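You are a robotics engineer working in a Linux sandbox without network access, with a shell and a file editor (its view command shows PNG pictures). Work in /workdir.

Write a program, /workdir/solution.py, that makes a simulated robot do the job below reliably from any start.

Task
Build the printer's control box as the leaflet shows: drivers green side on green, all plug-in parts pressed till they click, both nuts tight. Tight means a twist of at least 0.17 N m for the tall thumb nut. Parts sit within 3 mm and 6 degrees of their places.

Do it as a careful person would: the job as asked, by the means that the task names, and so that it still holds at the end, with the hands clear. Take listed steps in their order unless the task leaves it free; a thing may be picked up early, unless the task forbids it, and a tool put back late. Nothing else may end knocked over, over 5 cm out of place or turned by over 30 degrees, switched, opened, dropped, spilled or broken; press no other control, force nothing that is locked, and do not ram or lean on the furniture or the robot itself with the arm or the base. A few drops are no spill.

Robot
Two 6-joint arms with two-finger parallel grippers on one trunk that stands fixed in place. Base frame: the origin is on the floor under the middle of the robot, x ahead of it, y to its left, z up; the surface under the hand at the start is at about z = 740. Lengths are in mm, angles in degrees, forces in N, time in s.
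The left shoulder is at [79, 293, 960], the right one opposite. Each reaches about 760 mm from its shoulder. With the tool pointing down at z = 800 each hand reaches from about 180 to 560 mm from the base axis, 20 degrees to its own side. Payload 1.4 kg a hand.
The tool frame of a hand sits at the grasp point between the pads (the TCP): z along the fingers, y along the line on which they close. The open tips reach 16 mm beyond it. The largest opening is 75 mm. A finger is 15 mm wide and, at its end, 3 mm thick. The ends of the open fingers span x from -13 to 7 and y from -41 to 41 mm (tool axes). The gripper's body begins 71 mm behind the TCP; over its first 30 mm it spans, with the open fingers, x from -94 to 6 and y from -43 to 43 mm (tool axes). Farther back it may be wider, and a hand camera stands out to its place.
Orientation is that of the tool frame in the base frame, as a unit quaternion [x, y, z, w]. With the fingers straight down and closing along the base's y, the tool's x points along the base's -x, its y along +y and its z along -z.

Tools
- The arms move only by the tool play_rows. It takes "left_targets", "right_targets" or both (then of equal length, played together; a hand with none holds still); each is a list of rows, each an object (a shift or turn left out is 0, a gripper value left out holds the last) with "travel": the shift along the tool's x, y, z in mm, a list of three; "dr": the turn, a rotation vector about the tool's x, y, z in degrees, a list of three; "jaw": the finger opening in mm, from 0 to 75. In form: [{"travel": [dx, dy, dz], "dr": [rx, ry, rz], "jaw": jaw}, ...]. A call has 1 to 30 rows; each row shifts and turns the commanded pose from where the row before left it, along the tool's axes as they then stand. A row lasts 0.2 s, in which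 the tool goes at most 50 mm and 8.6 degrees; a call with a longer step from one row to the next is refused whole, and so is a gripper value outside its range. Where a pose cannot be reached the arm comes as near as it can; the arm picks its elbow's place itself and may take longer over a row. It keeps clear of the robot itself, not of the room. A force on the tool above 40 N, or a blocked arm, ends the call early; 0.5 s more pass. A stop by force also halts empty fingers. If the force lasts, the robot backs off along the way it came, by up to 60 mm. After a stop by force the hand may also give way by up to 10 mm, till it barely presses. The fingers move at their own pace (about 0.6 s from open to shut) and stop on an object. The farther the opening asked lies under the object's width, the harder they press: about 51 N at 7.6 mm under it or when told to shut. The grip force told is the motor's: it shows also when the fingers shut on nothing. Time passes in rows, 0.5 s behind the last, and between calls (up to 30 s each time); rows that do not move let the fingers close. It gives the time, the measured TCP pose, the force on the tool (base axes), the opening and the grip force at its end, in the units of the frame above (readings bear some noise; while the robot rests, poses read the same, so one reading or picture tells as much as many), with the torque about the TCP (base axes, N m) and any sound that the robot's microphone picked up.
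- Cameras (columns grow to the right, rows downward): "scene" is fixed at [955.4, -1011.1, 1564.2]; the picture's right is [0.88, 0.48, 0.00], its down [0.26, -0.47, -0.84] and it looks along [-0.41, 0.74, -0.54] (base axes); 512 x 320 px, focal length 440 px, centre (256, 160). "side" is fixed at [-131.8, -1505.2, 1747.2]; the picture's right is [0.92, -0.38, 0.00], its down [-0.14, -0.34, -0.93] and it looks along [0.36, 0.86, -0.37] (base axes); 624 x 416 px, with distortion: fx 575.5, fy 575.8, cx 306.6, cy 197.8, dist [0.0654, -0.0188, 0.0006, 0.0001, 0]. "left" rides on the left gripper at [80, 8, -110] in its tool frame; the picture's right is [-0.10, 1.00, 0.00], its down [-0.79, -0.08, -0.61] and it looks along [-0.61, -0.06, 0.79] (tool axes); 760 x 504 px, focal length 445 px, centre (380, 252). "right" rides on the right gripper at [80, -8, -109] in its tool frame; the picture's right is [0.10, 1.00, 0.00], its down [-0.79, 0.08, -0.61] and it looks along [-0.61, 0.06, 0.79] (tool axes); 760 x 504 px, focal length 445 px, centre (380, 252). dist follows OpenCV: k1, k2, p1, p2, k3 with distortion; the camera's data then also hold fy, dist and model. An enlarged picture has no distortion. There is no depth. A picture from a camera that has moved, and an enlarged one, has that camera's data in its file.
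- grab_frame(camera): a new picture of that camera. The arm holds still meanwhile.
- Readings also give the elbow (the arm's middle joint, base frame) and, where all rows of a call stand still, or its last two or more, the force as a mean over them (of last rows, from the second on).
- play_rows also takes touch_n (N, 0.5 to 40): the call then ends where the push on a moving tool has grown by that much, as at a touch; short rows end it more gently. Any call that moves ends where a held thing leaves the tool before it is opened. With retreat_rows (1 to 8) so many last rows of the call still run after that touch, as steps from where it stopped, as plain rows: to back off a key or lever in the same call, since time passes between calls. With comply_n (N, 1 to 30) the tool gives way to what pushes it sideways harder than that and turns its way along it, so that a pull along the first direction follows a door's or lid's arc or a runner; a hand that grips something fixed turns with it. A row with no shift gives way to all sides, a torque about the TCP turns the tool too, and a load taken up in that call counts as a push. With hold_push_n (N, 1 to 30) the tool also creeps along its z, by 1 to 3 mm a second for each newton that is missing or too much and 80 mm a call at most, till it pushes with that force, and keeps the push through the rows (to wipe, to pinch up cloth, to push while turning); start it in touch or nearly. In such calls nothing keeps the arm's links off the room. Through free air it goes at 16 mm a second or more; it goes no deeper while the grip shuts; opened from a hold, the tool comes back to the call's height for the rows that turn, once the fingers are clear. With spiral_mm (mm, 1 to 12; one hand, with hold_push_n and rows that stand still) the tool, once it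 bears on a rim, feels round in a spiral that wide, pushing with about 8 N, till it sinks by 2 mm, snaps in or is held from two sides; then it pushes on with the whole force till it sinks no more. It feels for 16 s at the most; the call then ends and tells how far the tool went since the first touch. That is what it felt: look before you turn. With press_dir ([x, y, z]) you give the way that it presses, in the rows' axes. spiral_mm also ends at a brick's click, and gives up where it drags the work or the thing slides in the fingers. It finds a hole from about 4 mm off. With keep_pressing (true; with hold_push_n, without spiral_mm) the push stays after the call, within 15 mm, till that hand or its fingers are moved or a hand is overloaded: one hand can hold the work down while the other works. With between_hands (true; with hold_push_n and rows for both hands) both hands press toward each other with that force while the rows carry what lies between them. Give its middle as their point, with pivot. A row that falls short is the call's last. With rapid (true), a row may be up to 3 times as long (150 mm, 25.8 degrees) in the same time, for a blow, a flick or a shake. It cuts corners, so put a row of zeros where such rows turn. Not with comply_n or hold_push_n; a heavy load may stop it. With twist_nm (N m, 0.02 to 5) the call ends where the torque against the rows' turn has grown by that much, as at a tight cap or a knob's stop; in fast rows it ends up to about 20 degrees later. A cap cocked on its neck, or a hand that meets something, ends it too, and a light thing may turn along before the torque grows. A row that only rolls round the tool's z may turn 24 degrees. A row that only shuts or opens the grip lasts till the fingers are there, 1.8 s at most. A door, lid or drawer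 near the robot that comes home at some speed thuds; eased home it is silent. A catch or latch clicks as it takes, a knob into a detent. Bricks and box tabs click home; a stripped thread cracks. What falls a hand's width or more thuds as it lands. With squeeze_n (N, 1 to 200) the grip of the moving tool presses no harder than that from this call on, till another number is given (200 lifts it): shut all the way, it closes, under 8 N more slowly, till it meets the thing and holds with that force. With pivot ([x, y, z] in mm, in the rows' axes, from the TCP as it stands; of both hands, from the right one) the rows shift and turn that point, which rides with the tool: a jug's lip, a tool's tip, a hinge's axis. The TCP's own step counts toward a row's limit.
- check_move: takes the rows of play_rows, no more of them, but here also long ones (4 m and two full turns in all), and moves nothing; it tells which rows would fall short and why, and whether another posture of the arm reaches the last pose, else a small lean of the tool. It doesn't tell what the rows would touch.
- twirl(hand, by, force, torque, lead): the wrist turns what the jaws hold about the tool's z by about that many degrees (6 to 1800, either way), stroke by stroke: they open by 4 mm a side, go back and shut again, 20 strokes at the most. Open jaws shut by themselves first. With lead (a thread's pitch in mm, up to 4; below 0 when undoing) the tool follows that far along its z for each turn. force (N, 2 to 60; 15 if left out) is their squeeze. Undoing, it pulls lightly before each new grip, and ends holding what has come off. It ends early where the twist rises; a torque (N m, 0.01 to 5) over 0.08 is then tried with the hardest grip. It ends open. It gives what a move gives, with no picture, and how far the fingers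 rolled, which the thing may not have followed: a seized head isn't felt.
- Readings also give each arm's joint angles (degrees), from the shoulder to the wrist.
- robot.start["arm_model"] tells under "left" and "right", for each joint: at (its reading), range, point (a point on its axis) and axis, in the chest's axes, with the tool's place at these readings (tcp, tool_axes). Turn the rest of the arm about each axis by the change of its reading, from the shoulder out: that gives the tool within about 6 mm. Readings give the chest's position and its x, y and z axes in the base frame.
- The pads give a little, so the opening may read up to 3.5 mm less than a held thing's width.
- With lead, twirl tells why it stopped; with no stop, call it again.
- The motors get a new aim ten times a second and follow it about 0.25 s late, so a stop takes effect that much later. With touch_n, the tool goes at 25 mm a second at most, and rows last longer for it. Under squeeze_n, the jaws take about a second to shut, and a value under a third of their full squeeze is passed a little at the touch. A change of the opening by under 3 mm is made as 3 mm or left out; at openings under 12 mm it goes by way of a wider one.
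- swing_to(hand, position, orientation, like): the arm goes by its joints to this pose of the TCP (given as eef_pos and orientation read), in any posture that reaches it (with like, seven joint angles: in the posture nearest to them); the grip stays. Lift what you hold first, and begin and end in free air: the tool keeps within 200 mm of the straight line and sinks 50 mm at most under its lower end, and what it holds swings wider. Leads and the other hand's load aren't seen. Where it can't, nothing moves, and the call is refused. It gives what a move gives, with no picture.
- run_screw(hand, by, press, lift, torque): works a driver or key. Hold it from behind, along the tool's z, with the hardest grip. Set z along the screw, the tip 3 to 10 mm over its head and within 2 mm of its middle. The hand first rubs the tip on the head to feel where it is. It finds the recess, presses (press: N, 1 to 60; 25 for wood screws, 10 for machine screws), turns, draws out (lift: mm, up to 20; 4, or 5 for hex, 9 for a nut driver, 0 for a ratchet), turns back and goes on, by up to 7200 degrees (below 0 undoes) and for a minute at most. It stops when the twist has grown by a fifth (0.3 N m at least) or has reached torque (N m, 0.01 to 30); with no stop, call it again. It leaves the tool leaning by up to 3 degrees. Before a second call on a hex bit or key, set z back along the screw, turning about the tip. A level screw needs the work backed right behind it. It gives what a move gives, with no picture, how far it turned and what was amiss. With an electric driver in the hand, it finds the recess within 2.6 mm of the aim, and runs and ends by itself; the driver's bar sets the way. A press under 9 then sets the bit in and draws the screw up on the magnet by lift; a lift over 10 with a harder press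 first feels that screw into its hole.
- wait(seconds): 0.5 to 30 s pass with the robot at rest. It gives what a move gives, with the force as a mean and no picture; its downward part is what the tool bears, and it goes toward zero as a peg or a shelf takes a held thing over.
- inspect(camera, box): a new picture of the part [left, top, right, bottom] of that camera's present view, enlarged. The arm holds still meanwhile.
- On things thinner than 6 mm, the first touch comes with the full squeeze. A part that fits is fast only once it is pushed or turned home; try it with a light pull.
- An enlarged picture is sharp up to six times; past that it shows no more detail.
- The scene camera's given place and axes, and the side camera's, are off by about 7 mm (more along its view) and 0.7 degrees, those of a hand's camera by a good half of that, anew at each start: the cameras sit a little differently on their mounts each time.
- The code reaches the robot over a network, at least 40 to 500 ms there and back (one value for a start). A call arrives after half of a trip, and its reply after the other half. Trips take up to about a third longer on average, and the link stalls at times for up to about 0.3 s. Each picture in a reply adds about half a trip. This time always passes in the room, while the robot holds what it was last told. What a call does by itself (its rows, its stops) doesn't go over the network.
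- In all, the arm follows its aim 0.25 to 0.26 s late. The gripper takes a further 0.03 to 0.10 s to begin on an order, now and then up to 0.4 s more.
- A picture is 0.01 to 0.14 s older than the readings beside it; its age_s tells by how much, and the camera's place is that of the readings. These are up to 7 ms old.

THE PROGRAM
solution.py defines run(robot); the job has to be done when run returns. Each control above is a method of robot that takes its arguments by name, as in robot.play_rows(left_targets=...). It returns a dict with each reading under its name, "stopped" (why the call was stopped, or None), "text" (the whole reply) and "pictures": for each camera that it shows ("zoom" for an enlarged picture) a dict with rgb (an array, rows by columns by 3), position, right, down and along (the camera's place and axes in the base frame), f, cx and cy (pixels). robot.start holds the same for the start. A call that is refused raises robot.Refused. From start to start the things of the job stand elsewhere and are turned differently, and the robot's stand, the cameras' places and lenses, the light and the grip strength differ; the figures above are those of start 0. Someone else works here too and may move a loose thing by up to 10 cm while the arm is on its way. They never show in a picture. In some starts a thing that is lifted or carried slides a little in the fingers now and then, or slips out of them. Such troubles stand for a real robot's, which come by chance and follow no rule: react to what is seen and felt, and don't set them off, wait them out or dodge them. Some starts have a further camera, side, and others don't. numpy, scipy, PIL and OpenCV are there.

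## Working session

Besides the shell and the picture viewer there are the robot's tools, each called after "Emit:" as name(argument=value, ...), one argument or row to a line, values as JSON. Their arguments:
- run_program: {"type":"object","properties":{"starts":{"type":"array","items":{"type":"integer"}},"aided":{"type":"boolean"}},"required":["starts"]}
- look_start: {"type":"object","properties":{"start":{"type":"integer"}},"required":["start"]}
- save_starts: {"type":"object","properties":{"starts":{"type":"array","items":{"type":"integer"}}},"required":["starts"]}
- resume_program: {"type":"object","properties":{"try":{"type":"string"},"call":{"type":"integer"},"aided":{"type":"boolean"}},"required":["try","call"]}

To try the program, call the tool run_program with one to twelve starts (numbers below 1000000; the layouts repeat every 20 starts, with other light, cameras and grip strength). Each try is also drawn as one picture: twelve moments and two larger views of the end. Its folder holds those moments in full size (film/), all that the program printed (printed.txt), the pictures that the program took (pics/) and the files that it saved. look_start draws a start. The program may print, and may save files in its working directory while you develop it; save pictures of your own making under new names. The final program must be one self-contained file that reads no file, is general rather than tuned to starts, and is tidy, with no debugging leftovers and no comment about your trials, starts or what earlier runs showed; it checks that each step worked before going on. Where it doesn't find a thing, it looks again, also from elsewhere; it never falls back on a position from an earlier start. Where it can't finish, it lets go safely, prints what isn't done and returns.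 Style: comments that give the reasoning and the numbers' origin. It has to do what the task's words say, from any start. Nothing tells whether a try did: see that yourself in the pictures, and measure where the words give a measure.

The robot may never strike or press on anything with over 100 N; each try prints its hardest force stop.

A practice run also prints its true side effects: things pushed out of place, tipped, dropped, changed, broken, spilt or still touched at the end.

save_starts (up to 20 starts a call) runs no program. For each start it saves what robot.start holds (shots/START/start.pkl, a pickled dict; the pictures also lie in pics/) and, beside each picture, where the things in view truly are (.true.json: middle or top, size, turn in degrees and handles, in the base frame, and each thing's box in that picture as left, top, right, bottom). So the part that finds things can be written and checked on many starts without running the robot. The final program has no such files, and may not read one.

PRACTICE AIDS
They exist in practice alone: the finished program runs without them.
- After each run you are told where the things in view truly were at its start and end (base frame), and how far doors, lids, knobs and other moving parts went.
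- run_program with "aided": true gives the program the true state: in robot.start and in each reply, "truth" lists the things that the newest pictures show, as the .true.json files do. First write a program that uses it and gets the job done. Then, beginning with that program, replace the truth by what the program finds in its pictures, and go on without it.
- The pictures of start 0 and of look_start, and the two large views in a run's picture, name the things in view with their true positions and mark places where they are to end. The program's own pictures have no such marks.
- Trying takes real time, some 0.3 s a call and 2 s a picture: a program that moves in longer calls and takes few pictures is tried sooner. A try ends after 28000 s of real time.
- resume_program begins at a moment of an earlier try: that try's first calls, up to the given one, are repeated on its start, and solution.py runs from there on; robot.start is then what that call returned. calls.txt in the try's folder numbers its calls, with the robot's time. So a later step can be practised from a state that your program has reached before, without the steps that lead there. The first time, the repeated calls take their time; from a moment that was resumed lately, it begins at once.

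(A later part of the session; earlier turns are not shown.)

View /workdir/runs/010_start0/film.png

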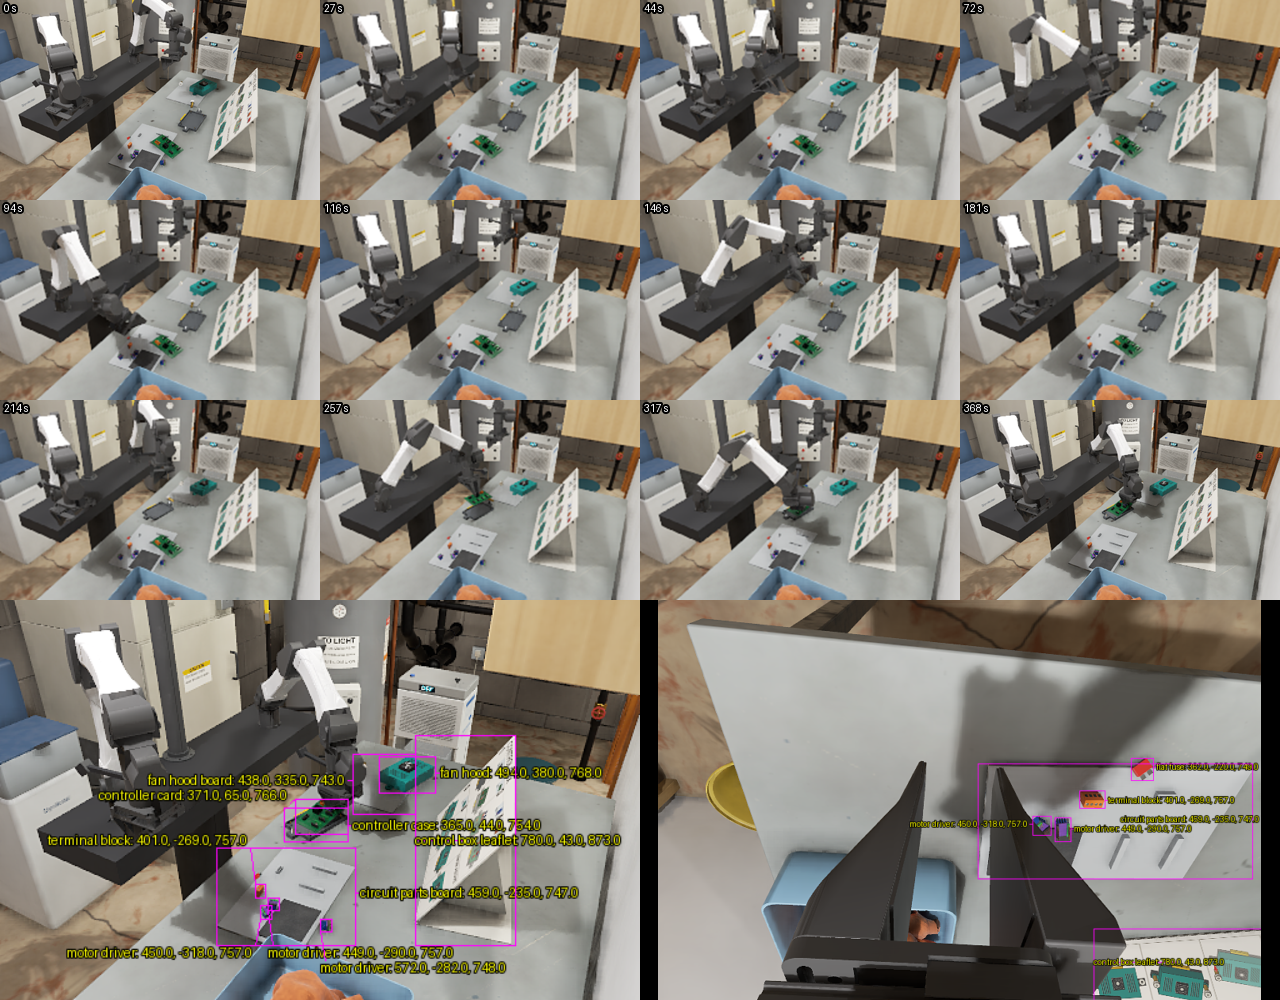

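```bash
cd /workdir; ls; wc -l src/*.py devtail.py; cat src/10_geometry.py src/20_arm.py src/30_shape.py
```

```text
all.txt
dev.py
devtail.py
ex
fake.py
kin_test.py
lg.py
lo.sh
lst.py
mk.sh
models_dev.py
mont.py
off.py
pics
runs
sh.py
shots
solution.py
src
start0
truths.py
v
   74 src/10_geometry.py
   97 src/20_arm.py
  103 src/30_shape.py
  275 src/40_vision.py
  185 src/50_parts.py
  238 src/60_hand.py
  160 src/70_search.py
  165 src/80_plan.py
  107 src/85_skills.py
   72 src/90_job.py
  114 devtail.py
 1590 total
import functools
import itertools

import cv2
import numpy as np
from numpy.linalg import inv, norm
from scipy.optimize import least_squares
from scipy.spatial import ConvexHull
from scipy.spatial.transform import Rotation


# ---------------------------------------------------------------------------
# Poses: 4 x 4 matrices, millimetres and degrees
# ---------------------------------------------------------------------------

X, Y, Z = np.eye(3)


def unit(v):
    return np.asarray(v, float) / max(norm(v), 1e-9)


def turn(vector):
    """Rotation matrix of a rotation vector."""
    return cv2.Rodrigues(np.radians(np.asarray(vector, float)))[0]


def turn_of(R):
    """Rotation vector of a rotation matrix or pose."""
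    return Rotation.from_matrix(R[:3, :3]).as_rotvec(degrees=True)


def pose(R=None, at=(0, 0, 0)):
    T = np.eye(4)
    if R is not None:
        T[:3, :3] = R[:3, :3]
    T[:3, 3] = at
    return T


def shift(at):
    return pose(None, at)


def spin(vector):
    return pose(turn(vector))


def carry(T, points):
    return np.asarray(points, float) @ T[:3, :3].T + T[:3, 3]


def angle(a, b):
    return np.degrees(np.arccos(np.clip(unit(a) @ unit(b), -1, 1)))


def align(a, b):
    """The smallest rotation that takes direction a to direction b."""
    return turn(unit(np.cross(a, b)) * angle(a, b))


def heading(v):
    return np.degrees(np.arctan2(v[1], v[0]))


def blend(A, B, share):
    """The pose that lies this share of the way from A to B."""
    return pose(A[:3, :3] @ turn(share * turn_of(inv(A) @ B)),
                A[:3, 3] + share * (B[:3, 3] - A[:3, 3]))


def gap(A, B):
    """Distance and angle between two poses."""
    return norm(A[:3, 3] - B[:3, 3]), norm(turn_of(inv(A) @ B))


# ---------------------------------------------------------------------------
# Kinematics
# ---------------------------------------------------------------------------

TABLE = 740
DOWN = np.diag([-1.0, 1.0, -1.0])


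class Arm:
    """One arm, with the lengths and ranges of robot.start["arm_model"]; side is 1 (left) or -1.

    The readings miss the true pose by some degrees. That is taken as an offset in each joint
    and a shift of the arm's foot, which calibrate() finds from pictures.
    """

    SHOULDER, UPPER, FORE, KINK, WRIST = 20, 264, 245, 60, 74
    TOOL = np.array([44, 0, 166.3])
    # The elbow stays 10 degrees short of straight and the fifth joint 10 short of its ends,
    # since the tool is hard to steer there.
    LOW = np.array([-148, -88, 24, -88, 12, -118])
    HIGH = np.array([173, 118, 175, 88, 168, 118])

    def __init__(self, side):
        self.side, self.foot = side, np.array([60, 300 * side, 960.0])
        self.offsets, self.foot_shift = np.zeros(6), np.zeros(3)

    def forward(self, q):
        """The pose that is read at these joint angles."""
        R, at = np.eye(3), self.foot
        for vector, link in ((-self.side * q[0] * Z, self.SHOULDER * X), (q[1] * Y, self.UPPER * Z),
                             ((q[2] - 90) * Y, self.FORE * X + self.KINK * Z), (q[3] * Y, self.WRIST * X)):
            R = R @ turn(vector)
            at = at + R @ link
        R = R @ turn(self.side * (q[4] - 90) * Z) @ turn(-self.side * q[5] * X) @ turn(90 * Y)
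        return pose(R, at + R @ self.TOOL)

    def inverse(self, T):
        """Joint angles for a read pose, or a stack of them; beyond reach the elbow comes out straight."""
        wrist = T[..., :3, 3] - T[..., :3, :3] @ self.TOOL - self.foot
        swing = np.arctan2(wrist[..., 1], wrist[..., 0])
        out = np.stack([np.cos(swing), np.sin(swing), 0 * swing], -1)
        y, z = (((v * out).sum(-1), (v * np.cross(Z, out)).sum(-1), v[..., 2])
                for v in (T[..., :3, 1], T[..., :3, 2]))
        yaw = np.arcsin(np.clip(z[1], -1, 1))
        pitch = (np.arctan2(-z[2], z[0]) + np.pi / 2) % (2 * np.pi) - np.pi / 2
        cos, sin = np.cos(pitch), np.sin(pitch)
        roll = np.arctan2(sin * y[0] + cos * y[2], np.cos(yaw) * y[1] - np.sin(yaw) * (cos * y[0] - sin * y[2]))
        far = (wrist * out).sum(-1) - self.SHOULDER - self.WRIST * cos
        high = wrist[..., 2] + self.WRIST * sin
        a, b, c = self.UPPER, np.hypot(self.FORE, self.KINK), np.hypot(far, high)
        lean = np.arctan2(far, high) - np.arccos(np.clip((a * a + c * c - b * b) / (2 * a * c), -1, 1))
        bend = np.arccos(np.clip((c * c - a * a - b * b) / (2 * a * b), -1, 1)) + np.arctan2(self.KINK, self.FORE)
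        return np.degrees(np.stack([-self.side * swing, lean, bend, pitch - lean - bend + np.pi / 2,
                                    np.pi / 2 + self.side * yaw, -self.side * roll], -1))

    def true_pose(self, q):
        return shift(self.foot_shift) @ self.forward(q + self.offsets)

    def joints(self, T):
        """The joint readings at which the tool truly has pose T."""
        return self.inverse(shift(-self.foot_shift) @ T) - self.offsets

    def nearest(self, T):
        return np.clip(self.joints(T), self.LOW - [0, 0, 6, 0, 6, 0], self.HIGH + [0, 0, 0, 0, 6, 0])

    def room(self, T):
        """How many degrees the tightest joint has left at this true pose; below 0 it is out of reach."""
        q = self.joints(T)
        return np.minimum(q - self.LOW, self.HIGH - q).min(-1)


def calibrate(sightings):
    """Fit both arms' errors to sightings (arm, joints, pose in the tool's frame) of one resting thing.

    Returns how far (mm) each sighting then lies from the others.
    """
    arms = list(dict.fromkeys(arm for arm, _, _ in sightings))
    arm, q, seen = sightings[0]
    start = arm.true_pose(q) @ seen

    def misses(x):
        thing, rows, doubts = start @ shift(x[:3]) @ spin(x[3:6]), [], []
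        for arm, values in zip(arms, x[6:].reshape(-1, 9)):
            arm.offsets, arm.foot_shift = values[:6], values[6:]
            # The light wrist joints err most, and with the tool down the TCP is read within some mm.
            plain = pose(DOWN, arm.foot + [350, -100 * arm.side, -160])
            doubts += [arm.offsets / [1, 1, 1, 4, 4, 4], (arm.true_pose(arm.inverse(plain)) - plain)[:3, 3] / 4]
        for arm, q, seen in sightings:
            off = inv(thing) @ arm.true_pose(q) @ seen
            rows.append(np.r_[off[:3, 3] / 1.2, turn_of(off) / 0.4])
        return np.concatenate(rows + doubts)

    x = least_squares(misses, np.zeros(6 + 9 * len(arms))).x
    x = least_squares(misses, x, loss='cauchy', f_scale=2).x
    return 1.2 * norm(misses(x)[:6 * len(sightings)].reshape(-1, 6)[:, :3], axis=1)


# ---------------------------------------------------------------------------
# Shapes: unions of convex, coloured solids
# ---------------------------------------------------------------------------

BLUE, PURPLE, GREEN, TEAL, ORANGE, RED, GOLD, BLACK, GREY, UNKNOWN = range(10)


def box(colour, x, y, z, bevel=0):
    """A box; each extent is (from, to), or a width that is centred on 0. A bevel stands for round edges."""
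    spans = [(-e / 2, e / 2) if np.isscalar(e) else e for e in (x, y, z)]
    corners = np.array(list(itertools.product(*spans)), float)
    if bevel:
        inward = bevel * np.sign(corners.mean(0) - corners)
        corners = np.vstack([corners + inward * (1 - axis) for axis in (X, Y, Z)])
    return colour, corners


def rod(colour, x, y, *rings, sides=16):
    """An upright round solid through rings of (diameter, z)."""
    a = np.linspace(0, 2 * np.pi, sides, endpoint=False)
    return colour, np.vstack([np.c_[x + d / 2 * np.cos(a), y + d / 2 * np.sin(a), 0 * a + z]
                              for d, z in rings])


def around(middle, width):
    return middle - width / 2, middle + width / 2


class Shape:
    """Solids as half spaces (for rays and clearances) and as points on their edges (for fitting)."""

    def __init__(self, solids, step=1.0, upright=False):
        self.upright = upright
        planes, colours, self.first, marks = [], [], [], []
        for colour, corners in solids:
            hull = ConvexHull(corners)
            _, keep, face = np.unique(hull.equations.round(4) + 0.0, axis=0,
                                      return_index=True, return_inverse=True)
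            face = face.ravel() + len(planes)
            self.first.append(len(planes))
            planes += list(hull.equations[keep])
            colours += [colour] * len(keep)
            for i, k in itertools.product(range(len(face)), range(3)):
                j = hull.neighbors[i, k]
                if i < j and face[i] != face[j]:
                    a, b = corners[np.delete(hull.simplices[i], k)]
                    length = norm(b - a)
                    n = max(1, round(length / step))
                    marks += [[*(a + (b - a) * (m + 0.5) / n), *(b - a) / length,
                               face[i], face[j], min(1, length / step)] for m in range(n)]
        self.planes = np.array(planes, np.float32)
        self.colours = np.array(colours + [UNKNOWN])
        self.owner = np.searchsorted(self.first, np.arange(len(planes)), side='right') - 1
        marks = np.array(marks)
        self.points, self.tangents, self.weights = marks[:, :3], marks[:, 3:6], marks[:, 8]
        self.faces = marks[:, 6:8].astype(int)
        self.corners = np.vstack([corners for _, corners in solids])
        self.middle = (self.corners.min(0) + self.corners.max(0)) / 2
        self.radius = norm(self.corners - self.middle, axis=1).max()

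    def cast(self, origin, rays):
        """For each ray the distance (in ray lengths) to the first face and its number, -1 for none."""
        slope = self.planes[:, :3] @ np.asarray(rays, np.float32).T
        slope[slope == 0] = 1e-9
        t = -(self.planes @ np.float32([*origin, 1]))[:, None] / slope
        entry = np.where(slope < 0, t, -np.inf)
        near = np.maximum.reduceat(entry, self.first)
        far = np.minimum.reduceat(np.where(slope > 0, t, np.inf), self.first)
        near[(near > far) | (near <= 0)] = np.inf
        solid, depth = near.argmin(0), near.min(0)
        face = np.where(self.owner[:, None] == solid, entry, -np.inf).argmax(0)
        return depth, np.where(np.isfinite(depth), face, -1)

    def clearance(self, points):
        """How far each point lies outside the shape (a lower bound; below 0 inside)."""
        height = self.planes[:, :3] @ np.float32(points).T + self.planes[:, 3:]
        return np.maximum.reduceat(height, self.first).min(0)

    def edges(self, eye, pixel):
        """The edge points that show from eye: their numbers, the colours on both sides, and which
        side is the brighter (+1 the second, -1 the first, 0 not known).

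        The sides are told by two rays, 1.5 pixels (of this angle, in radians) either way. The light
        comes from above, so on an upright shape a top is brighter than a wall of the same colour.
        """
        rays = self.points - eye
        normals = self.planes[self.faces, :3]
        facing = np.einsum('nkj,nj->nk', normals, rays) < 0
        sharp = np.einsum('nj,nj->n', normals[:, 0], normals[:, 1]) < 0.6
        ids = np.flatnonzero(facing.any(1) & (sharp | ~facing.all(1)))
        rays = rays[ids]
        side = np.cross(rays, self.tangents[ids])
        side *= (1.5 * pixel * norm(rays, axis=1) / (norm(side, axis=1) + 1e-9))[:, None]
        depth, face = self.cast(eye, np.vstack([rays, rays - side, rays + side]))
        depth, face = depth.reshape(3, -1), face.reshape(3, -1)
        one, other = self.colours[face[1]], self.colours[face[2]]
        flush = (one == other) & (np.abs(self.planes[face[1]] - self.planes[face[2]]).max(1) < 0.05)
        shows = (depth[0] > 1 - 0.15 / norm(rays, axis=1)) & ~flush
        top = self.planes[face, 2] > 0.9
        brighter = (top[2] * 1 - top[1]) * (one == other) * (face[1:] >= 0).all(0) * self.upright
        return ids[shows], one[shows], other[shows], brighter[shows]
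```

```bash
cd /workdir; cat src/40_vision.py
```

```text
# ---------------------------------------------------------------------------
# Pictures and the fitting of shapes to them
# ---------------------------------------------------------------------------

# Hue, its tolerance and the least saturation of the parts' colours, as the hand cameras show them.
HUES = {BLUE: (218, 20, 0.50), PURPLE: (272, 26, 0.24), GREEN: (138, 30, 0.30), TEAL: (178, 18, 0.45),
        ORANGE: (22, 11, 0.55), RED: (1, 11, 0.55), GOLD: (44, 13, 0.38)}
# Black and grey tell less than a bright colour does, since shadows and the table look like them.
TELLING = np.float32([1] * BLACK + [0.3, 0.3, 0])


def ramp(value, low, high):
    return np.clip((value - low) / (high - low), 0, 1)


def colour_scores(rgb):
    """How well (0 to 1) each pixel fits each of the colours; the last axis counts the colours."""
    flat = np.float32(rgb).reshape(-1, 1, 3)
    hue, _, value = cv2.cvtColor(flat / 255, cv2.COLOR_RGB2HSV).reshape(-1, 3).T
    value = value * 255
    # The constant keeps the grain of dark pixels from passing for colour.
    strength = (value - flat.reshape(-1, 3).min(1)) / (value + 8)
    scores = np.ones((len(hue), 10), np.float32)
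    for colour, (middle, width, least) in HUES.items():
        off = np.abs((hue - middle + 180) % 360 - 180)
        scores[:, colour] = ramp(off, 1.3 * width, 0.7 * width) * ramp(strength, 0.65 * least, 1.1 * least)
    scores[:, GREY] = ramp(strength, 0.42, 0.22)
    scores[:, BLACK] = np.maximum(scores[:, GREY], ramp(value, 40, 20)) * ramp(value, 150, 70)
    return scores.reshape(*np.shape(rgb)[:-1], 10)


def white_of(rgb):
    """A camera's colour cast, from the nearly grey pixels (table, boards, walls) of one of its pictures."""
    pixels = np.float32(rgb[::4, ::4]).reshape(-1, 3)
    pixels = pixels[(pixels.min(1) > 0.7 * pixels.max(1)) & (pixels.max(1) > 50) & (pixels.max(1) < 245)]
    return np.median(pixels / pixels.mean(1, keepdims=True), axis=0) if len(pixels) else np.ones(3)


class View:
    """A picture with its lens; all points are in the camera's frame (right, down, along)."""

    def __init__(self, picture, white):
        self.f, self.centre = picture['f'], np.array([picture['cx'], picture['cy']])
        rgb = np.float32(picture['rgb']) / np.float32(white)
        # An enlarged picture may lie all in shade; brighten it.
        gain = np.clip(170 / np.percentile(rgb[::8, ::8].max(2), 85), 1, 2.2)
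        self.levels = [cv2.GaussianBlur(rgb * np.float32(gain), (0, 0), 0.7)]
        for _ in range(4):
            self.levels.append(cv2.pyrDown(self.levels[-1]))
        self.size = np.array(picture['rgb'].shape[1::-1])

    def pixel(self, points):
        points = np.asarray(points)
        return points[..., :2] / np.maximum(points[..., 2:], 1) * self.f + self.centre

    def ray(self, pixels):
        flat = (np.asarray(pixels, float) - self.centre) / self.f
        return np.concatenate([flat, np.ones_like(flat[..., :1])], -1)

    def holds(self, pixels, margin=3):
        return ((pixels > margin) & (pixels < self.size - margin)).all(-1)

    def colours(self, pixels, spacing=1.0):
        """Colours on a grid of pixels, smoothed to suit the grid's spacing."""
        level = int(np.clip(np.log2(max(spacing, 1)) + 0.3, 0, 4))
        grid = np.float32((pixels - 0.5) / 2 ** level)
        return cv2.remap(self.levels[level], grid, None, cv2.INTER_LINEAR, borderMode=cv2.BORDER_REPLICATE)


def hidden(points, blockers):
    """Which points (camera frame) lie behind one of the blockers, a list of (shape, pose)."""
    behind = np.zeros(len(points), bool)
    for shape, T in blockers:
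        back = inv(T)
        behind |= shape.cast(back[:3, 3], points @ back[:3, :3].T)[0] < 1
    return behind


class Outline:
    """The edges of a shape that one view should show, and the search for them in it."""

    REACH = 10

    def __init__(self, shape, T, view, blockers, most=900):
        ids, one, other, brighter = shape.edges(inv(T)[:3, 3], max(1 / view.f, 1 / 1200))
        points = carry(T, shape.points[ids])
        keep = np.flatnonzero(view.holds(view.pixel(points)) & (points[:, 2] > 20))
        keep = keep[::len(keep) // most + 1]
        keep = keep[~hidden(points[keep], blockers)]
        self.view, self.one, self.other, self.brighter = view, one[keep], other[keep], brighter[keep]
        ids = ids[keep]
        self.points, self.tangents, self.weights = shape.points[ids], shape.tangents[ids], shape.weights[ids]

    def search(self, T, spread):
        """Each point's offset to its best edge (pixels), that edge's worth, and d(offset)/d(point)."""
        view, k = self.view, self.REACH
        points = carry(T, self.points)
        across = np.cross(points, self.tangents @ T[:3, :3].T)
        across /= norm(across[:, :2], axis=1, keepdims=True) + 1e-9
        spacing = max(1.0, spread / 3.5)
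        steps = np.arange(-k - 2, k + 3) * spacing
        rgb = view.colours(view.pixel(points)[:, None] + across[:, None, :2] * steps[:, None], spacing)
        # Square roots even out the contrast of lit and shaded places.
        root = np.sqrt(rgb + 4)
        change = root[:, 3:-1] - root[:, 1:-3]
        contrast = norm(change, axis=2)
        scores, rows = colour_scores(rgb), np.arange(len(points))
        worth = contrast / (contrast + 0.8) * np.where(change.sum(2) * self.brighter[:, None] < 0, 0.15, 1)
        for own, across_it, part in ((self.one, self.other, slice(0, -4)), (self.other, self.one, slice(4, None))):
            fits = scores[rows, part, own]
            # The background may be anything but the bright colour that borders on it.
            stands_out = (own == UNKNOWN) & (across_it < BLACK)
            fits[stands_out] = 1 - scores[rows, part, across_it][stands_out]
            worth *= 0.15 + 0.85 * fits
        crest = np.zeros(contrast.shape, bool)
        crest[:, 1:-1] = (contrast[:, 1:-1] >= contrast[:, :-2]) & (contrast[:, 1:-1] > contrast[:, 2:])
        worth *= crest
        best = (worth * np.exp(-0.5 * (steps[2:-2] / spread) ** 2)).argmax(1).clip(1, 2 * k - 1)
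        a, b, c = (contrast[rows, best + i] for i in (-1, 0, 1))
        offset = (best - k + np.clip((c - a) / (4 * b - 2 * a - 2 * c + 1e-6), -0.5, 0.5)) * spacing
        return offset, worth[rows, best] * self.weights, across * view.f / points[:, 2:]


class Fit:
    """A fitted pose; quality is the mean worth of the shape's edges there, count their number."""

    def __init__(self, T, quality, count):
        self.T, self.quality, self.count, self.agreement = T, quality, count, 0

    def __bool__(self):
        return bool(self.quality > 0.22 and self.agreement > 0.4 and self.count > 20)


def fit(shape, T, views, spread, blockers=(), doubt=(10, 10), rounds=3):
    """Slide a shape's edges onto the pictures' edges, starting from pose T in the camera's frame.

    spread is how far (mm) the edges are looked for at first; it halves down to a pixel or two.
    doubt (mm, degrees; one number each, or three each in the shape's axes) ties the pose to T
    where the pictures say little.
    """
    start = T
    stiffness = 1 / np.r_[np.ones(3) * doubt[0], np.radians(np.ones(3) * doubt[1])] ** 2
    finest = 1.5 * norm(carry(T, shape.middle)) / max(view.f for view in views)
    stages = np.geomspace(max(spread, finest), finest, 2 + int(np.log2(max(spread / finest, 1))))
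    seen_at = None
    for reach in stages:
        if seen_at is None or max(gap(T, seen_at)) > 2:
            outlines = [o for o in (Outline(shape, T, view, blockers) for view in views) if len(o.points)]
            seen_at = T
        if not outlines:
            return Fit(start, 0, 0)
        for _ in range(rounds):
            rows, offsets, weights, scales = [], [], [], []
            for outline in outlines:
                distance = max(np.median(carry(T, outline.points)[:, 2]), 20)
                pixels = max(reach * outline.view.f / distance, 1.5)
                offset, worth, slope = outline.search(T, pixels)
                slope = slope @ T[:3, :3]
                rows.append(np.c_[slope, np.cross(outline.points - shape.middle, slope)])
                offsets.append(offset)
                weights.append(worth)
                scales.append(np.full(len(offset), pixels))
            J, offset, worth, scale = (np.concatenate(a) for a in (rows, offsets, weights, scales))
            away = np.r_[carry(inv(T) @ start, shape.middle) - shape.middle, np.radians(turn_of(inv(T) @ start))]
            step = np.zeros(6)
            for _ in range(3):
                # Neighbouring points err alike, so about five of them count as one.
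                w = 0.2 * worth / scale ** 2 / (1 + (2 * (offset - J @ step) / scale) ** 2)
                step = np.linalg.solve((J.T * w) @ J + np.diag(stiffness), (J.T * w) @ offset + stiffness * away)
            T = T @ shift(shape.middle + step[:3]) @ spin(np.degrees(step[3:])) @ shift(-shape.middle)
    total = sum(outline.weights.sum() for outline in outlines)
    return Fit(T, (worth * np.exp(-0.5 * (offset / scale) ** 2)).sum() / total, total)


def overlay(shape, T, view, blockers=(), reach=0, cells=64):
    """Lay the shape's colours over the picture and slide them, by up to reach (mm), to where they agree best.

    Returns the pose there, and the share of the area that agrees, less colour that spills over.
    """
    pixels, middle = view.pixel(carry(T, shape.corners)), carry(T, shape.middle)
    margin = 0.15 * np.ptp(pixels, axis=0).max()
    low, high = np.maximum(pixels.min(0) - margin, 1), np.minimum(pixels.max(0) + margin, view.size - 1)
    if (high - low).min() < 16 or middle[2] < 20:
        return T, 0.0
    cell = np.sqrt(np.prod(high - low)) / cells
    n = int(reach * view.f / middle[2] / cell)
    grid = np.stack(np.meshgrid(*(a + cell * np.arange(-n, (b - a) // cell + 1 + n) for a, b in zip(low, high))), -1)
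    scores = colour_scores(view.colours(grid, cell / 2))
    inner = grid[n:grid.shape[0] - n, n:grid.shape[1] - n]
    rays = view.ray(inner).reshape(-1, 3)
    depth, face = shape.cast(inv(T)[:3, 3], rays @ T[:3, :3])
    free = ~hidden(rays * np.minimum(depth, middle[2])[:, None], blockers)
    paint = np.eye(10, dtype=np.float32)[shape.colours[face]] * free[:, None] * TELLING
    total = max(paint.sum(), 1)
    paint[free & (face < 0), paint.sum(0)[:BLACK].argmax()] = -0.5
    paint = paint.reshape(*inner.shape[:2], 10)
    match = sum(cv2.matchTemplate(scores[..., c], paint[..., c], cv2.TM_CCORR) for c in set(shape.colours)) / total
    slides = np.stack(np.meshgrid(*[np.arange(-n, n + 1)] * 2), -1).reshape(-1, 2)
    best = (match.ravel() - 0.03 * norm(slides, axis=1) / max(n, 1)).argmax()
    return shift([*slides[best] * cell * middle[2] / view.f, 0]) @ T, max(match.ravel()[best], 0)


def best_fit(shape, starts, views, blockers=(), doubt=(15, 15)):
    """The best of the fits from several starting poses, by edges and colours together."""
    fits = [fit(shape, T, views, max(1.5, 0.04 * shape.radius), blockers, doubt) for T in starts]
    for found in fits:
        found.agreement = overlay(shape, found.T, views[0], blockers)[1]
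    return max(fits, key=lambda found: found.quality + found.agreement, default=Fit(np.eye(4), 0, 0))


def track(shape, T, views, blockers, reach, doubt):
    """Find a shape that is within reach (mm) of pose T and turned about as there."""
    slid = overlay(shape, T, views[0], blockers, reach)[0]
    return best_fit(shape, [slid] if gap(slid, T)[0] < 0.7 else [slid, T], views, blockers, doubt)


def sphere(n):
    """n directions spread evenly (a Fibonacci spiral)."""
    i = np.arange(n)
    z = 1 - (2 * i + 1) / n
    a = i * np.pi * (3 - np.sqrt(5))
    return np.c_[np.sqrt(1 - z * z) * np.cos(a), np.sqrt(1 - z * z) * np.sin(a), z]


class Templates:
    """Coarse colour maps of a shape from 240 sides (13 degrees apart), to find it in any attitude."""

    CELLS, SLIDE = 28, 7
    SIDES = [align(d, Z) for d in sphere(240)]

    def __init__(self, shape, rolls=24):
        self.shape, self.rolls, self.maps = shape, np.arange(rolls) * 360 / rolls, {}
        self.cell = 2 * shape.radius / self.CELLS
        self.colours = sorted(set(shape.colours) - {GREY, UNKNOWN})

    def side(self, i):
        if i not in self.maps:
            far, R = 12 * self.shape.radius, self.SIDES[i]
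            ticks = (np.arange(2 * self.CELLS) + 0.5 - self.CELLS) * self.cell / 2
            rays = np.stack(np.broadcast_arrays(ticks, ticks[:, None], far), -1).reshape(-1, 3)
            colour = self.shape.colours[self.shape.cast(self.shape.middle - far * R[2], rays @ R)[1]]
            fine = (colour == np.array(self.colours)[:, None]) * TELLING[self.colours, None]
            self.maps[i] = np.float32(fine.reshape(-1, self.CELLS, 2, self.CELLS, 2).mean((2, 4)).ravel())
        return self.maps[i]

    def guesses(self, view, place, allowed=None, count=8):
        """The most likely poses near place (camera frame), as (score, pose), best first.

        allowed tells from a stack of rotations which of them can be.
        """
        ticks = (np.arange(self.CELLS + 2 * self.SLIDE) + 0.5 - self.CELLS / 2 - self.SLIDE) * self.cell
        flat = np.stack(np.broadcast_arrays(ticks, ticks[:, None], 0), -1)
        found = []
        for roll in self.rolls:
            axes = align(Z, place) @ turn(Z * roll)
            turns = axes @ np.array(self.SIDES)
            sides = np.flatnonzero(allowed(turns)) if allowed else np.arange(len(turns))
            if not len(sides):
                continue
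            pixels = view.pixel(place + flat @ axes.T)
            scores = colour_scores(view.colours(pixels, self.cell * view.f / norm(place)))[..., self.colours]
            scores = (scores - 0.4) * view.holds(pixels, 0)[..., None]
            windows = np.lib.stride_tricks.sliding_window_view(scores, (self.CELLS,) * 2, (0, 1))
            match = windows.reshape((2 * self.SLIDE + 1) ** 2, -1) @ np.array([self.side(i) for i in sides]).T
            for k in np.argsort(-match.max(0))[:12]:
                row, column = divmod(match[:, k].argmax(), 2 * self.SLIDE + 1)
                middle = place + axes @ [column - self.SLIDE, row - self.SLIDE, 0] * self.cell
                found.append((match[:, k].max(), pose(turns[sides[k]], middle) @ shift(-self.shape.middle)))
        best = []
        for score, T in sorted(found, key=lambda item: -item[0]):
            if len(best) < count and all(gap(T, other)[1] > 24 for _, other in best):
                best.append((score, T))
        return best
```

```bash
cd /workdir; cat src/50_parts.py
```

```text
# ---------------------------------------------------------------------------
# The gripper and the parts. Sizes that the task doesn't give are measured in enlarged pictures.
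# ---------------------------------------------------------------------------

TIP = 16
# A finger's cross sections: z, least x, and the inner and outer y beyond half the opening.
SECTIONS = [(TIP, -4.8, -0.2, 1.9), (14.8, -6.3, -0.2, 2.4), (7, -13.1, 0, 3.8), (-10, -28, 0.5, 6.8),
            (-34.5, -51, 2.4, 17.2), (-58, -94, 5.6, 27.4), (-71, -94, 5.6, 27.4)]


def finger_solids(opening, play=0):
    """Both fingers in the tool's frame; with play, all that they sweep in opening by that much a side."""
    rings = [[[x, opening / 2 + y, z] for x in (least, 5.8 if z == TIP else 6.84 + z / 97) for y in (inner, outer + play)]
             for z, least, inner, outer in SECTIONS]
    return [(BLACK, np.vstack(rings[a:b]) * [1, side, 1])
            for side in (1, -1) for a, b in ((0, 3), (2, 4), (3, 5), (4, 7))]


@functools.lru_cache(None)
def fingers(opening):
    """The fingers and their rail, as the cameras see them."""
    return Shape(finger_solids(opening) + [box(BLACK, (-94, 16), 150, (-100, -64))], step=2)


@functools.lru_cache(None)
def gripper(opening, play=0):
    """Fingers, body, wrist and camera, for clearances. Its skin is a cloud of points, each with the
    slack that it needs: an error of aim grows with the distance from the fingertips."""
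    solids = finger_solids(opening, play) + [box(BLACK, (-94, 6), 86, (-170, -71)),
                                             box(BLACK, (6, 64), 30, (-135, -100)),
                                             box(BLACK, (62, 98), 46, (-128, -92))]
    shape = Shape(solids, step=50)
    skin = [(a + b) / 2 for _, corners in solids for a, b in itertools.combinations_with_replacement(corners, 2)]
    skin = np.array(skin)
    away = norm(skin - TIP * Z, axis=1) - opening / 2
    keep = np.unique((skin / (1.5 + 0.15 * away[:, None])).round() * 1000 + (away[:, None] // 12), axis=0,
                     return_index=True)[1]
    shape.skin, shape.slack = skin[keep], 0.08 * np.maximum(away[keep] - 10, 0)
    return shape


class Grasp:
    """The tool's pose in a part's frame, the part's width there, and how far the fingertips overlap it."""

    def __init__(self, T, width, depth=4, cost=0):
        self.T, self.width, self.depth, self.cost = T, width, depth, cost

    def resembles(self, other):
        return abs(self.T[:3, 1] @ other.T[:3, 1]) > 0.8 and gap(self.T, other.T)[1] < 35


class Kind:
    """What is known of one kind of part. In its own frame it stands as it does when built in.

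    colours and area (mm2) tell its spot in a picture. grips are (closing axis, width, point between
    the pads, how far the fingertips pass that point, cost). twins are turns that change nothing,
    mimics turns that change little. bulk is a coarse shape for clearances. lean is how far (degrees)
    the tool may lean in setting the part in its place.
    """

    def __init__(self, name, solids, colours, area, grips, twins=(), mimics=(), bulk=None, lean=33, step=1, upright=False):
        self.name, self.colours, self.area, self.grips, self.lean = name, colours, area, grips, lean
        self.twins, self.mimics = [np.eye(4), *twins], mimics
        self.shape = Shape(solids, step, upright)
        self.bulk = Shape(bulk or solids, step=3)
        self.templates = Templates(self.shape)
        self.small = self.shape.radius < 50

    def grasps(self):
        """Each grip from all sides, 15 degrees apart, where the fingers touch nothing else of the part."""
        found = []
        for (axis, width, point, depth, cost), side, degrees in itertools.product(self.grips, (1, -1), range(0, 360, 15)):
            along = turn(axis * degrees) @ np.roll(axis, 1)
            T = pose(np.c_[np.cross(side * axis, along), side * axis, along], point) @ shift([-1, 0, depth - TIP])
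            hand = gripper(width + 1)
            if min(self.bulk.clearance(carry(T, hand.skin + Z)).min(),
                   hand.clearance(carry(inv(T), self.bulk.points) - Z).min()) > 0:
                found.append(Grasp(T, width, depth, cost))
        return found


def flip(axis, height=0):
    """Half a turn about an axis through (0, 0, height)."""
    return shift(height * Z) @ spin(180 * axis) @ shift(-height * Z)


ROWS = ((-6.35, GREEN), (6.35, BLACK))
BAYS = (-42, -14, 14, 42)
HOLES = list(itertools.product((-59, 59), (-35, 35)))
STUDS = (-86, 86)

# The small parts have their origin where they meet their socket's top.
DRIVER = Kind(
    'motor driver',
    [box(PURPLE, 15.45, 20.3, (2.46, 4.08)), box(BLUE, 12.95, 13.87, (4.1, 6.1))]
    + [box(BLUE, around(2.99 * k, 1), 13.87, (6.1, 16.9)) for k in range(-2, 3)]
    + [box(colour, around(x, 2.75), 20.3, z) for x, colour in ROWS for z in ((0, 2.46), (4.08, 4.64))]
    + [box(GOLD, around(x, 0.73), around(2.54 * (k - 3.5), 0.73), (-6.05, 0)) for x, _ in ROWS for k in range(8)],
    (BLUE, PURPLE), (40, 2000),
    [(X, 12.95, (0, 0, 12), 4, 0), (Y, 13.87, (0, 0, 12), 4, 0), (X, 15.45, (0, 0, 0), 4.5, 0), (Y, 20.3, (0, 0, 0), 4.5, 0)],
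    mimics=[flip(Z)],
    bulk=[box(BLUE, 12.95, 13.87, (4.1, 16.9)), box(PURPLE, 15.45, 20.3, (0, 4.6)), box(GOLD, 13.4, 18.5, (-6.05, 0))])

TERMINAL = Kind(
    'terminal block',
    [box(ORANGE, 21.8, 11.1, (0, 14.05), 0.65),
     (ORANGE, np.vstack([box(0, 20.35, 7.1, (-6.55, 0))[1], box(0, 19.3, 6.05, (-7.55, 0))[1][::2]]))]
    + [box(BLACK, around(5.08 * (k - 1.5), 3.44), around(-5.55, 0.2), around(5.53, 5.2)) for k in range(4)]
    + [rod(GREY, 5.08 * (k - 1.5), 0, (3.4, 13.95), (3.4, 14.15), sides=12) for k in range(4)],
    (ORANGE,), (60, 1200),
    [(X, 21.8, (0, 0, 9.5), 4, 0), (Y, 11.1, (0, 0, 9.5), 4, 0), (X, 21.8, (0, 0, 0), 4, 0), (Y, 11.1, (0, 0, 0), 4, 1)],
    mimics=[flip(Z), flip(X, 3.25), flip(Y, 3.25)],
    bulk=[box(ORANGE, 21.8, 11.1, (0, 14.05)), box(ORANGE, 20.35, 7.1, (-7.55, 0))])

FUSE = Kind(
    'fuse',
    [box(RED, 19, 5, (0, 12.4), 0.4)] + [box(GREY, around(x, 5.3), 0.7, (-6.55, 0)) for x in (-4.68, 4.68)],
    (RED,), (25, 700),
    [(X, 19, (0, 0, 8), 3, 0), (Y, 5, (0, 0, 8.5), 3.5, 0), (X, 19, (0, 0, 1), 3, 0), (Y, 5, (0, 0, 1), 3, 1),
     (Z, 18.95, (0, 0, 2.9), 3, 12)],
    twins=[flip(Z)], mimics=[flip(X, 6.2)],
    bulk=[box(RED, 19, 5, (0, 12.4)), box(GREY, 14.7, 0.7, (-6.55, 0))])

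NUT = Kind(
    'thumb nut',
    [rod(GOLD, 0, 0, (13.9, 0), (13.9, 31), sides=24), rod(GREY, 0, 0, (22.6, 31), (22.6, 42), sides=24),
     rod(BLACK, 0, 0, (6.9, 41.9), (6.9, 42.1))],
    (GOLD,), (60, 1000),
    [(axis, width, (0, 0, z), depth, 0) for axis in (X, Y) for width, z, depth in ((13.9, 7, 5), (13.9, 21, 5), (24, 37, 5))],
    twins=[spin(degrees * Z) for degrees in range(30, 360, 30)],
    bulk=[rod(GOLD, 0, 0, (13.9, 0), (13.9, 31), sides=12), rod(GREY, 0, 0, (24, 31), (24, 42), sides=12)], lean=9)

# The card has its origin on top of its board. A thin plate on each socket draws the socket's mouth.
SOCKETS = ([(colour, bay + x, 22, 4.2, 22, 2.5, 20.5) for bay in BAYS for x, colour in ROWS]
           + [(ORANGE, -38, -22, 24.2, 11.2, 22.2, 9.2), (BLACK, 38, -17.9, 21.3, 7.3, 16.7, 3.2)])
SOCKET_TOP = 8.5
CARD = Kind(
    'card',
    [box(GREEN, 128, 80, (-1.6, 0))]
    + [box(colour, around(x, w), around(y, d), (0, SOCKET_TOP - 0.06)) for colour, x, y, w, d, _, _ in SOCKETS]
    + [box(colour, around(x, w), around(y, d), (8.3, SOCKET_TOP)) for colour, x, y, _, _, w, d in SOCKETS]
    + [rod(GREY, bay, 22, (6.1, 4.9), (6.1, 5.2)) for bay in BAYS]
    + [box(BLACK, around(3.14 * k, 1.24), around(-12, 19.7), (0, 15.9)) for k in range(-3, 4)]
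    + [rod(GREY, x, y, (4.4, -0.1), (4.4, 0.06), sides=12) for x, y in HOLES],
    (GREEN,), (2500, 20000),
    [(X, 20.1, (0, -12, 9), 4, 0), (Y, 19.7, (0, -12, 9), 4, 0)],
    bulk=[box(GREEN, 128, 80, (-1.6, 0)), box(BLACK, 101, around(22, 22), (0, SOCKET_TOP)),
          box(BLACK, 20.1, around(-12, 19.7), (0, 15.9))]
    + [box(colour, around(x, w), around(y, d), (0, SOCKET_TOP)) for colour, x, y, w, d, _, _ in SOCKETS[-2:]],
    lean=48, step=1.5)

HOOD = Kind(
    'hood',
    [box(TEAL, 144, 96, (0, 33.4)), box(BLACK, 39.3, 39.3, (33.4, 45)), rod(GREY, 0, 0, (11.7, 44.9), (11.7, 45.1))]
    + [rod(TEAL, x, 0, (22.2, 0), (22.2, 6), sides=24) for x in STUDS],
    (TEAL,), (4000, 40000),
    [(axis, 39.3, (0, 0, z), 3, cost) for axis in (X, Y) for z, cost in ((38.5, 0), (41, 1))],
    twins=[flip(Z)], lean=48, step=2, upright=True)

# The case has its origin on the table, and is known by its yellow bar.
RIM = 14
CASE = Kind(
    'case',
    [box(BLACK, 144, 96, (2, 6)), box(GOLD, 60, (-57, -48), (2, 12), 0.4)]
    + [box(BLACK, 144, (45 * s, 48 * s), (6, RIM)) for s in (-1, 1)]
    + [box(BLACK, (69 * s, 72 * s), 90, (6, RIM)) for s in (-1, 1)]
    + [box(BLACK, (72 * s, 98 * s), 24, (2, RIM)) for s in (-1, 1)]
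    + [rod(GREY, x, 0, (6, RIM), (6, 28), (4, 29)) for x in STUDS]
    + [rod(BLACK, x, y, (8, 6), (8, 12)) for x, y in HOLES]
    + [rod(GOLD, x, y, (3.15, 12), (3.15, 16.5), (1.5, 18), sides=12) for x, y in HOLES],
    (GOLD,), (200, 1500),
    [(Y, 24, (x, 0, 9), 4, 0) for x in (-88, 88)],
    bulk=[box(BLACK, 144, (-57, 48), (0, RIM)), box(BLACK, 196, 24, (0, RIM))]
    + [box(GREY, around(x, 6), 6, (RIM, 29)) for x in STUDS],
    lean=48, step=1.5, upright=True)

# The places, as the leaflet shows them: the card's on the case's posts, the plug-in parts' on the card.
CARD_SEAT = shift(13.6 * Z)
PLUG_SEATS = ([(DRIVER, shift([bay, 22, SOCKET_TOP])) for bay in BAYS]
              + [(TERMINAL, shift([-38, -22, SOCKET_TOP])), (FUSE, shift([38, -17.9, SOCKET_TOP]))])
HOOD_SEAT = shift(RIM * Z)
NUT_SEATS = [shift([x, 0, RIM + 6]) for x in STUDS]
```

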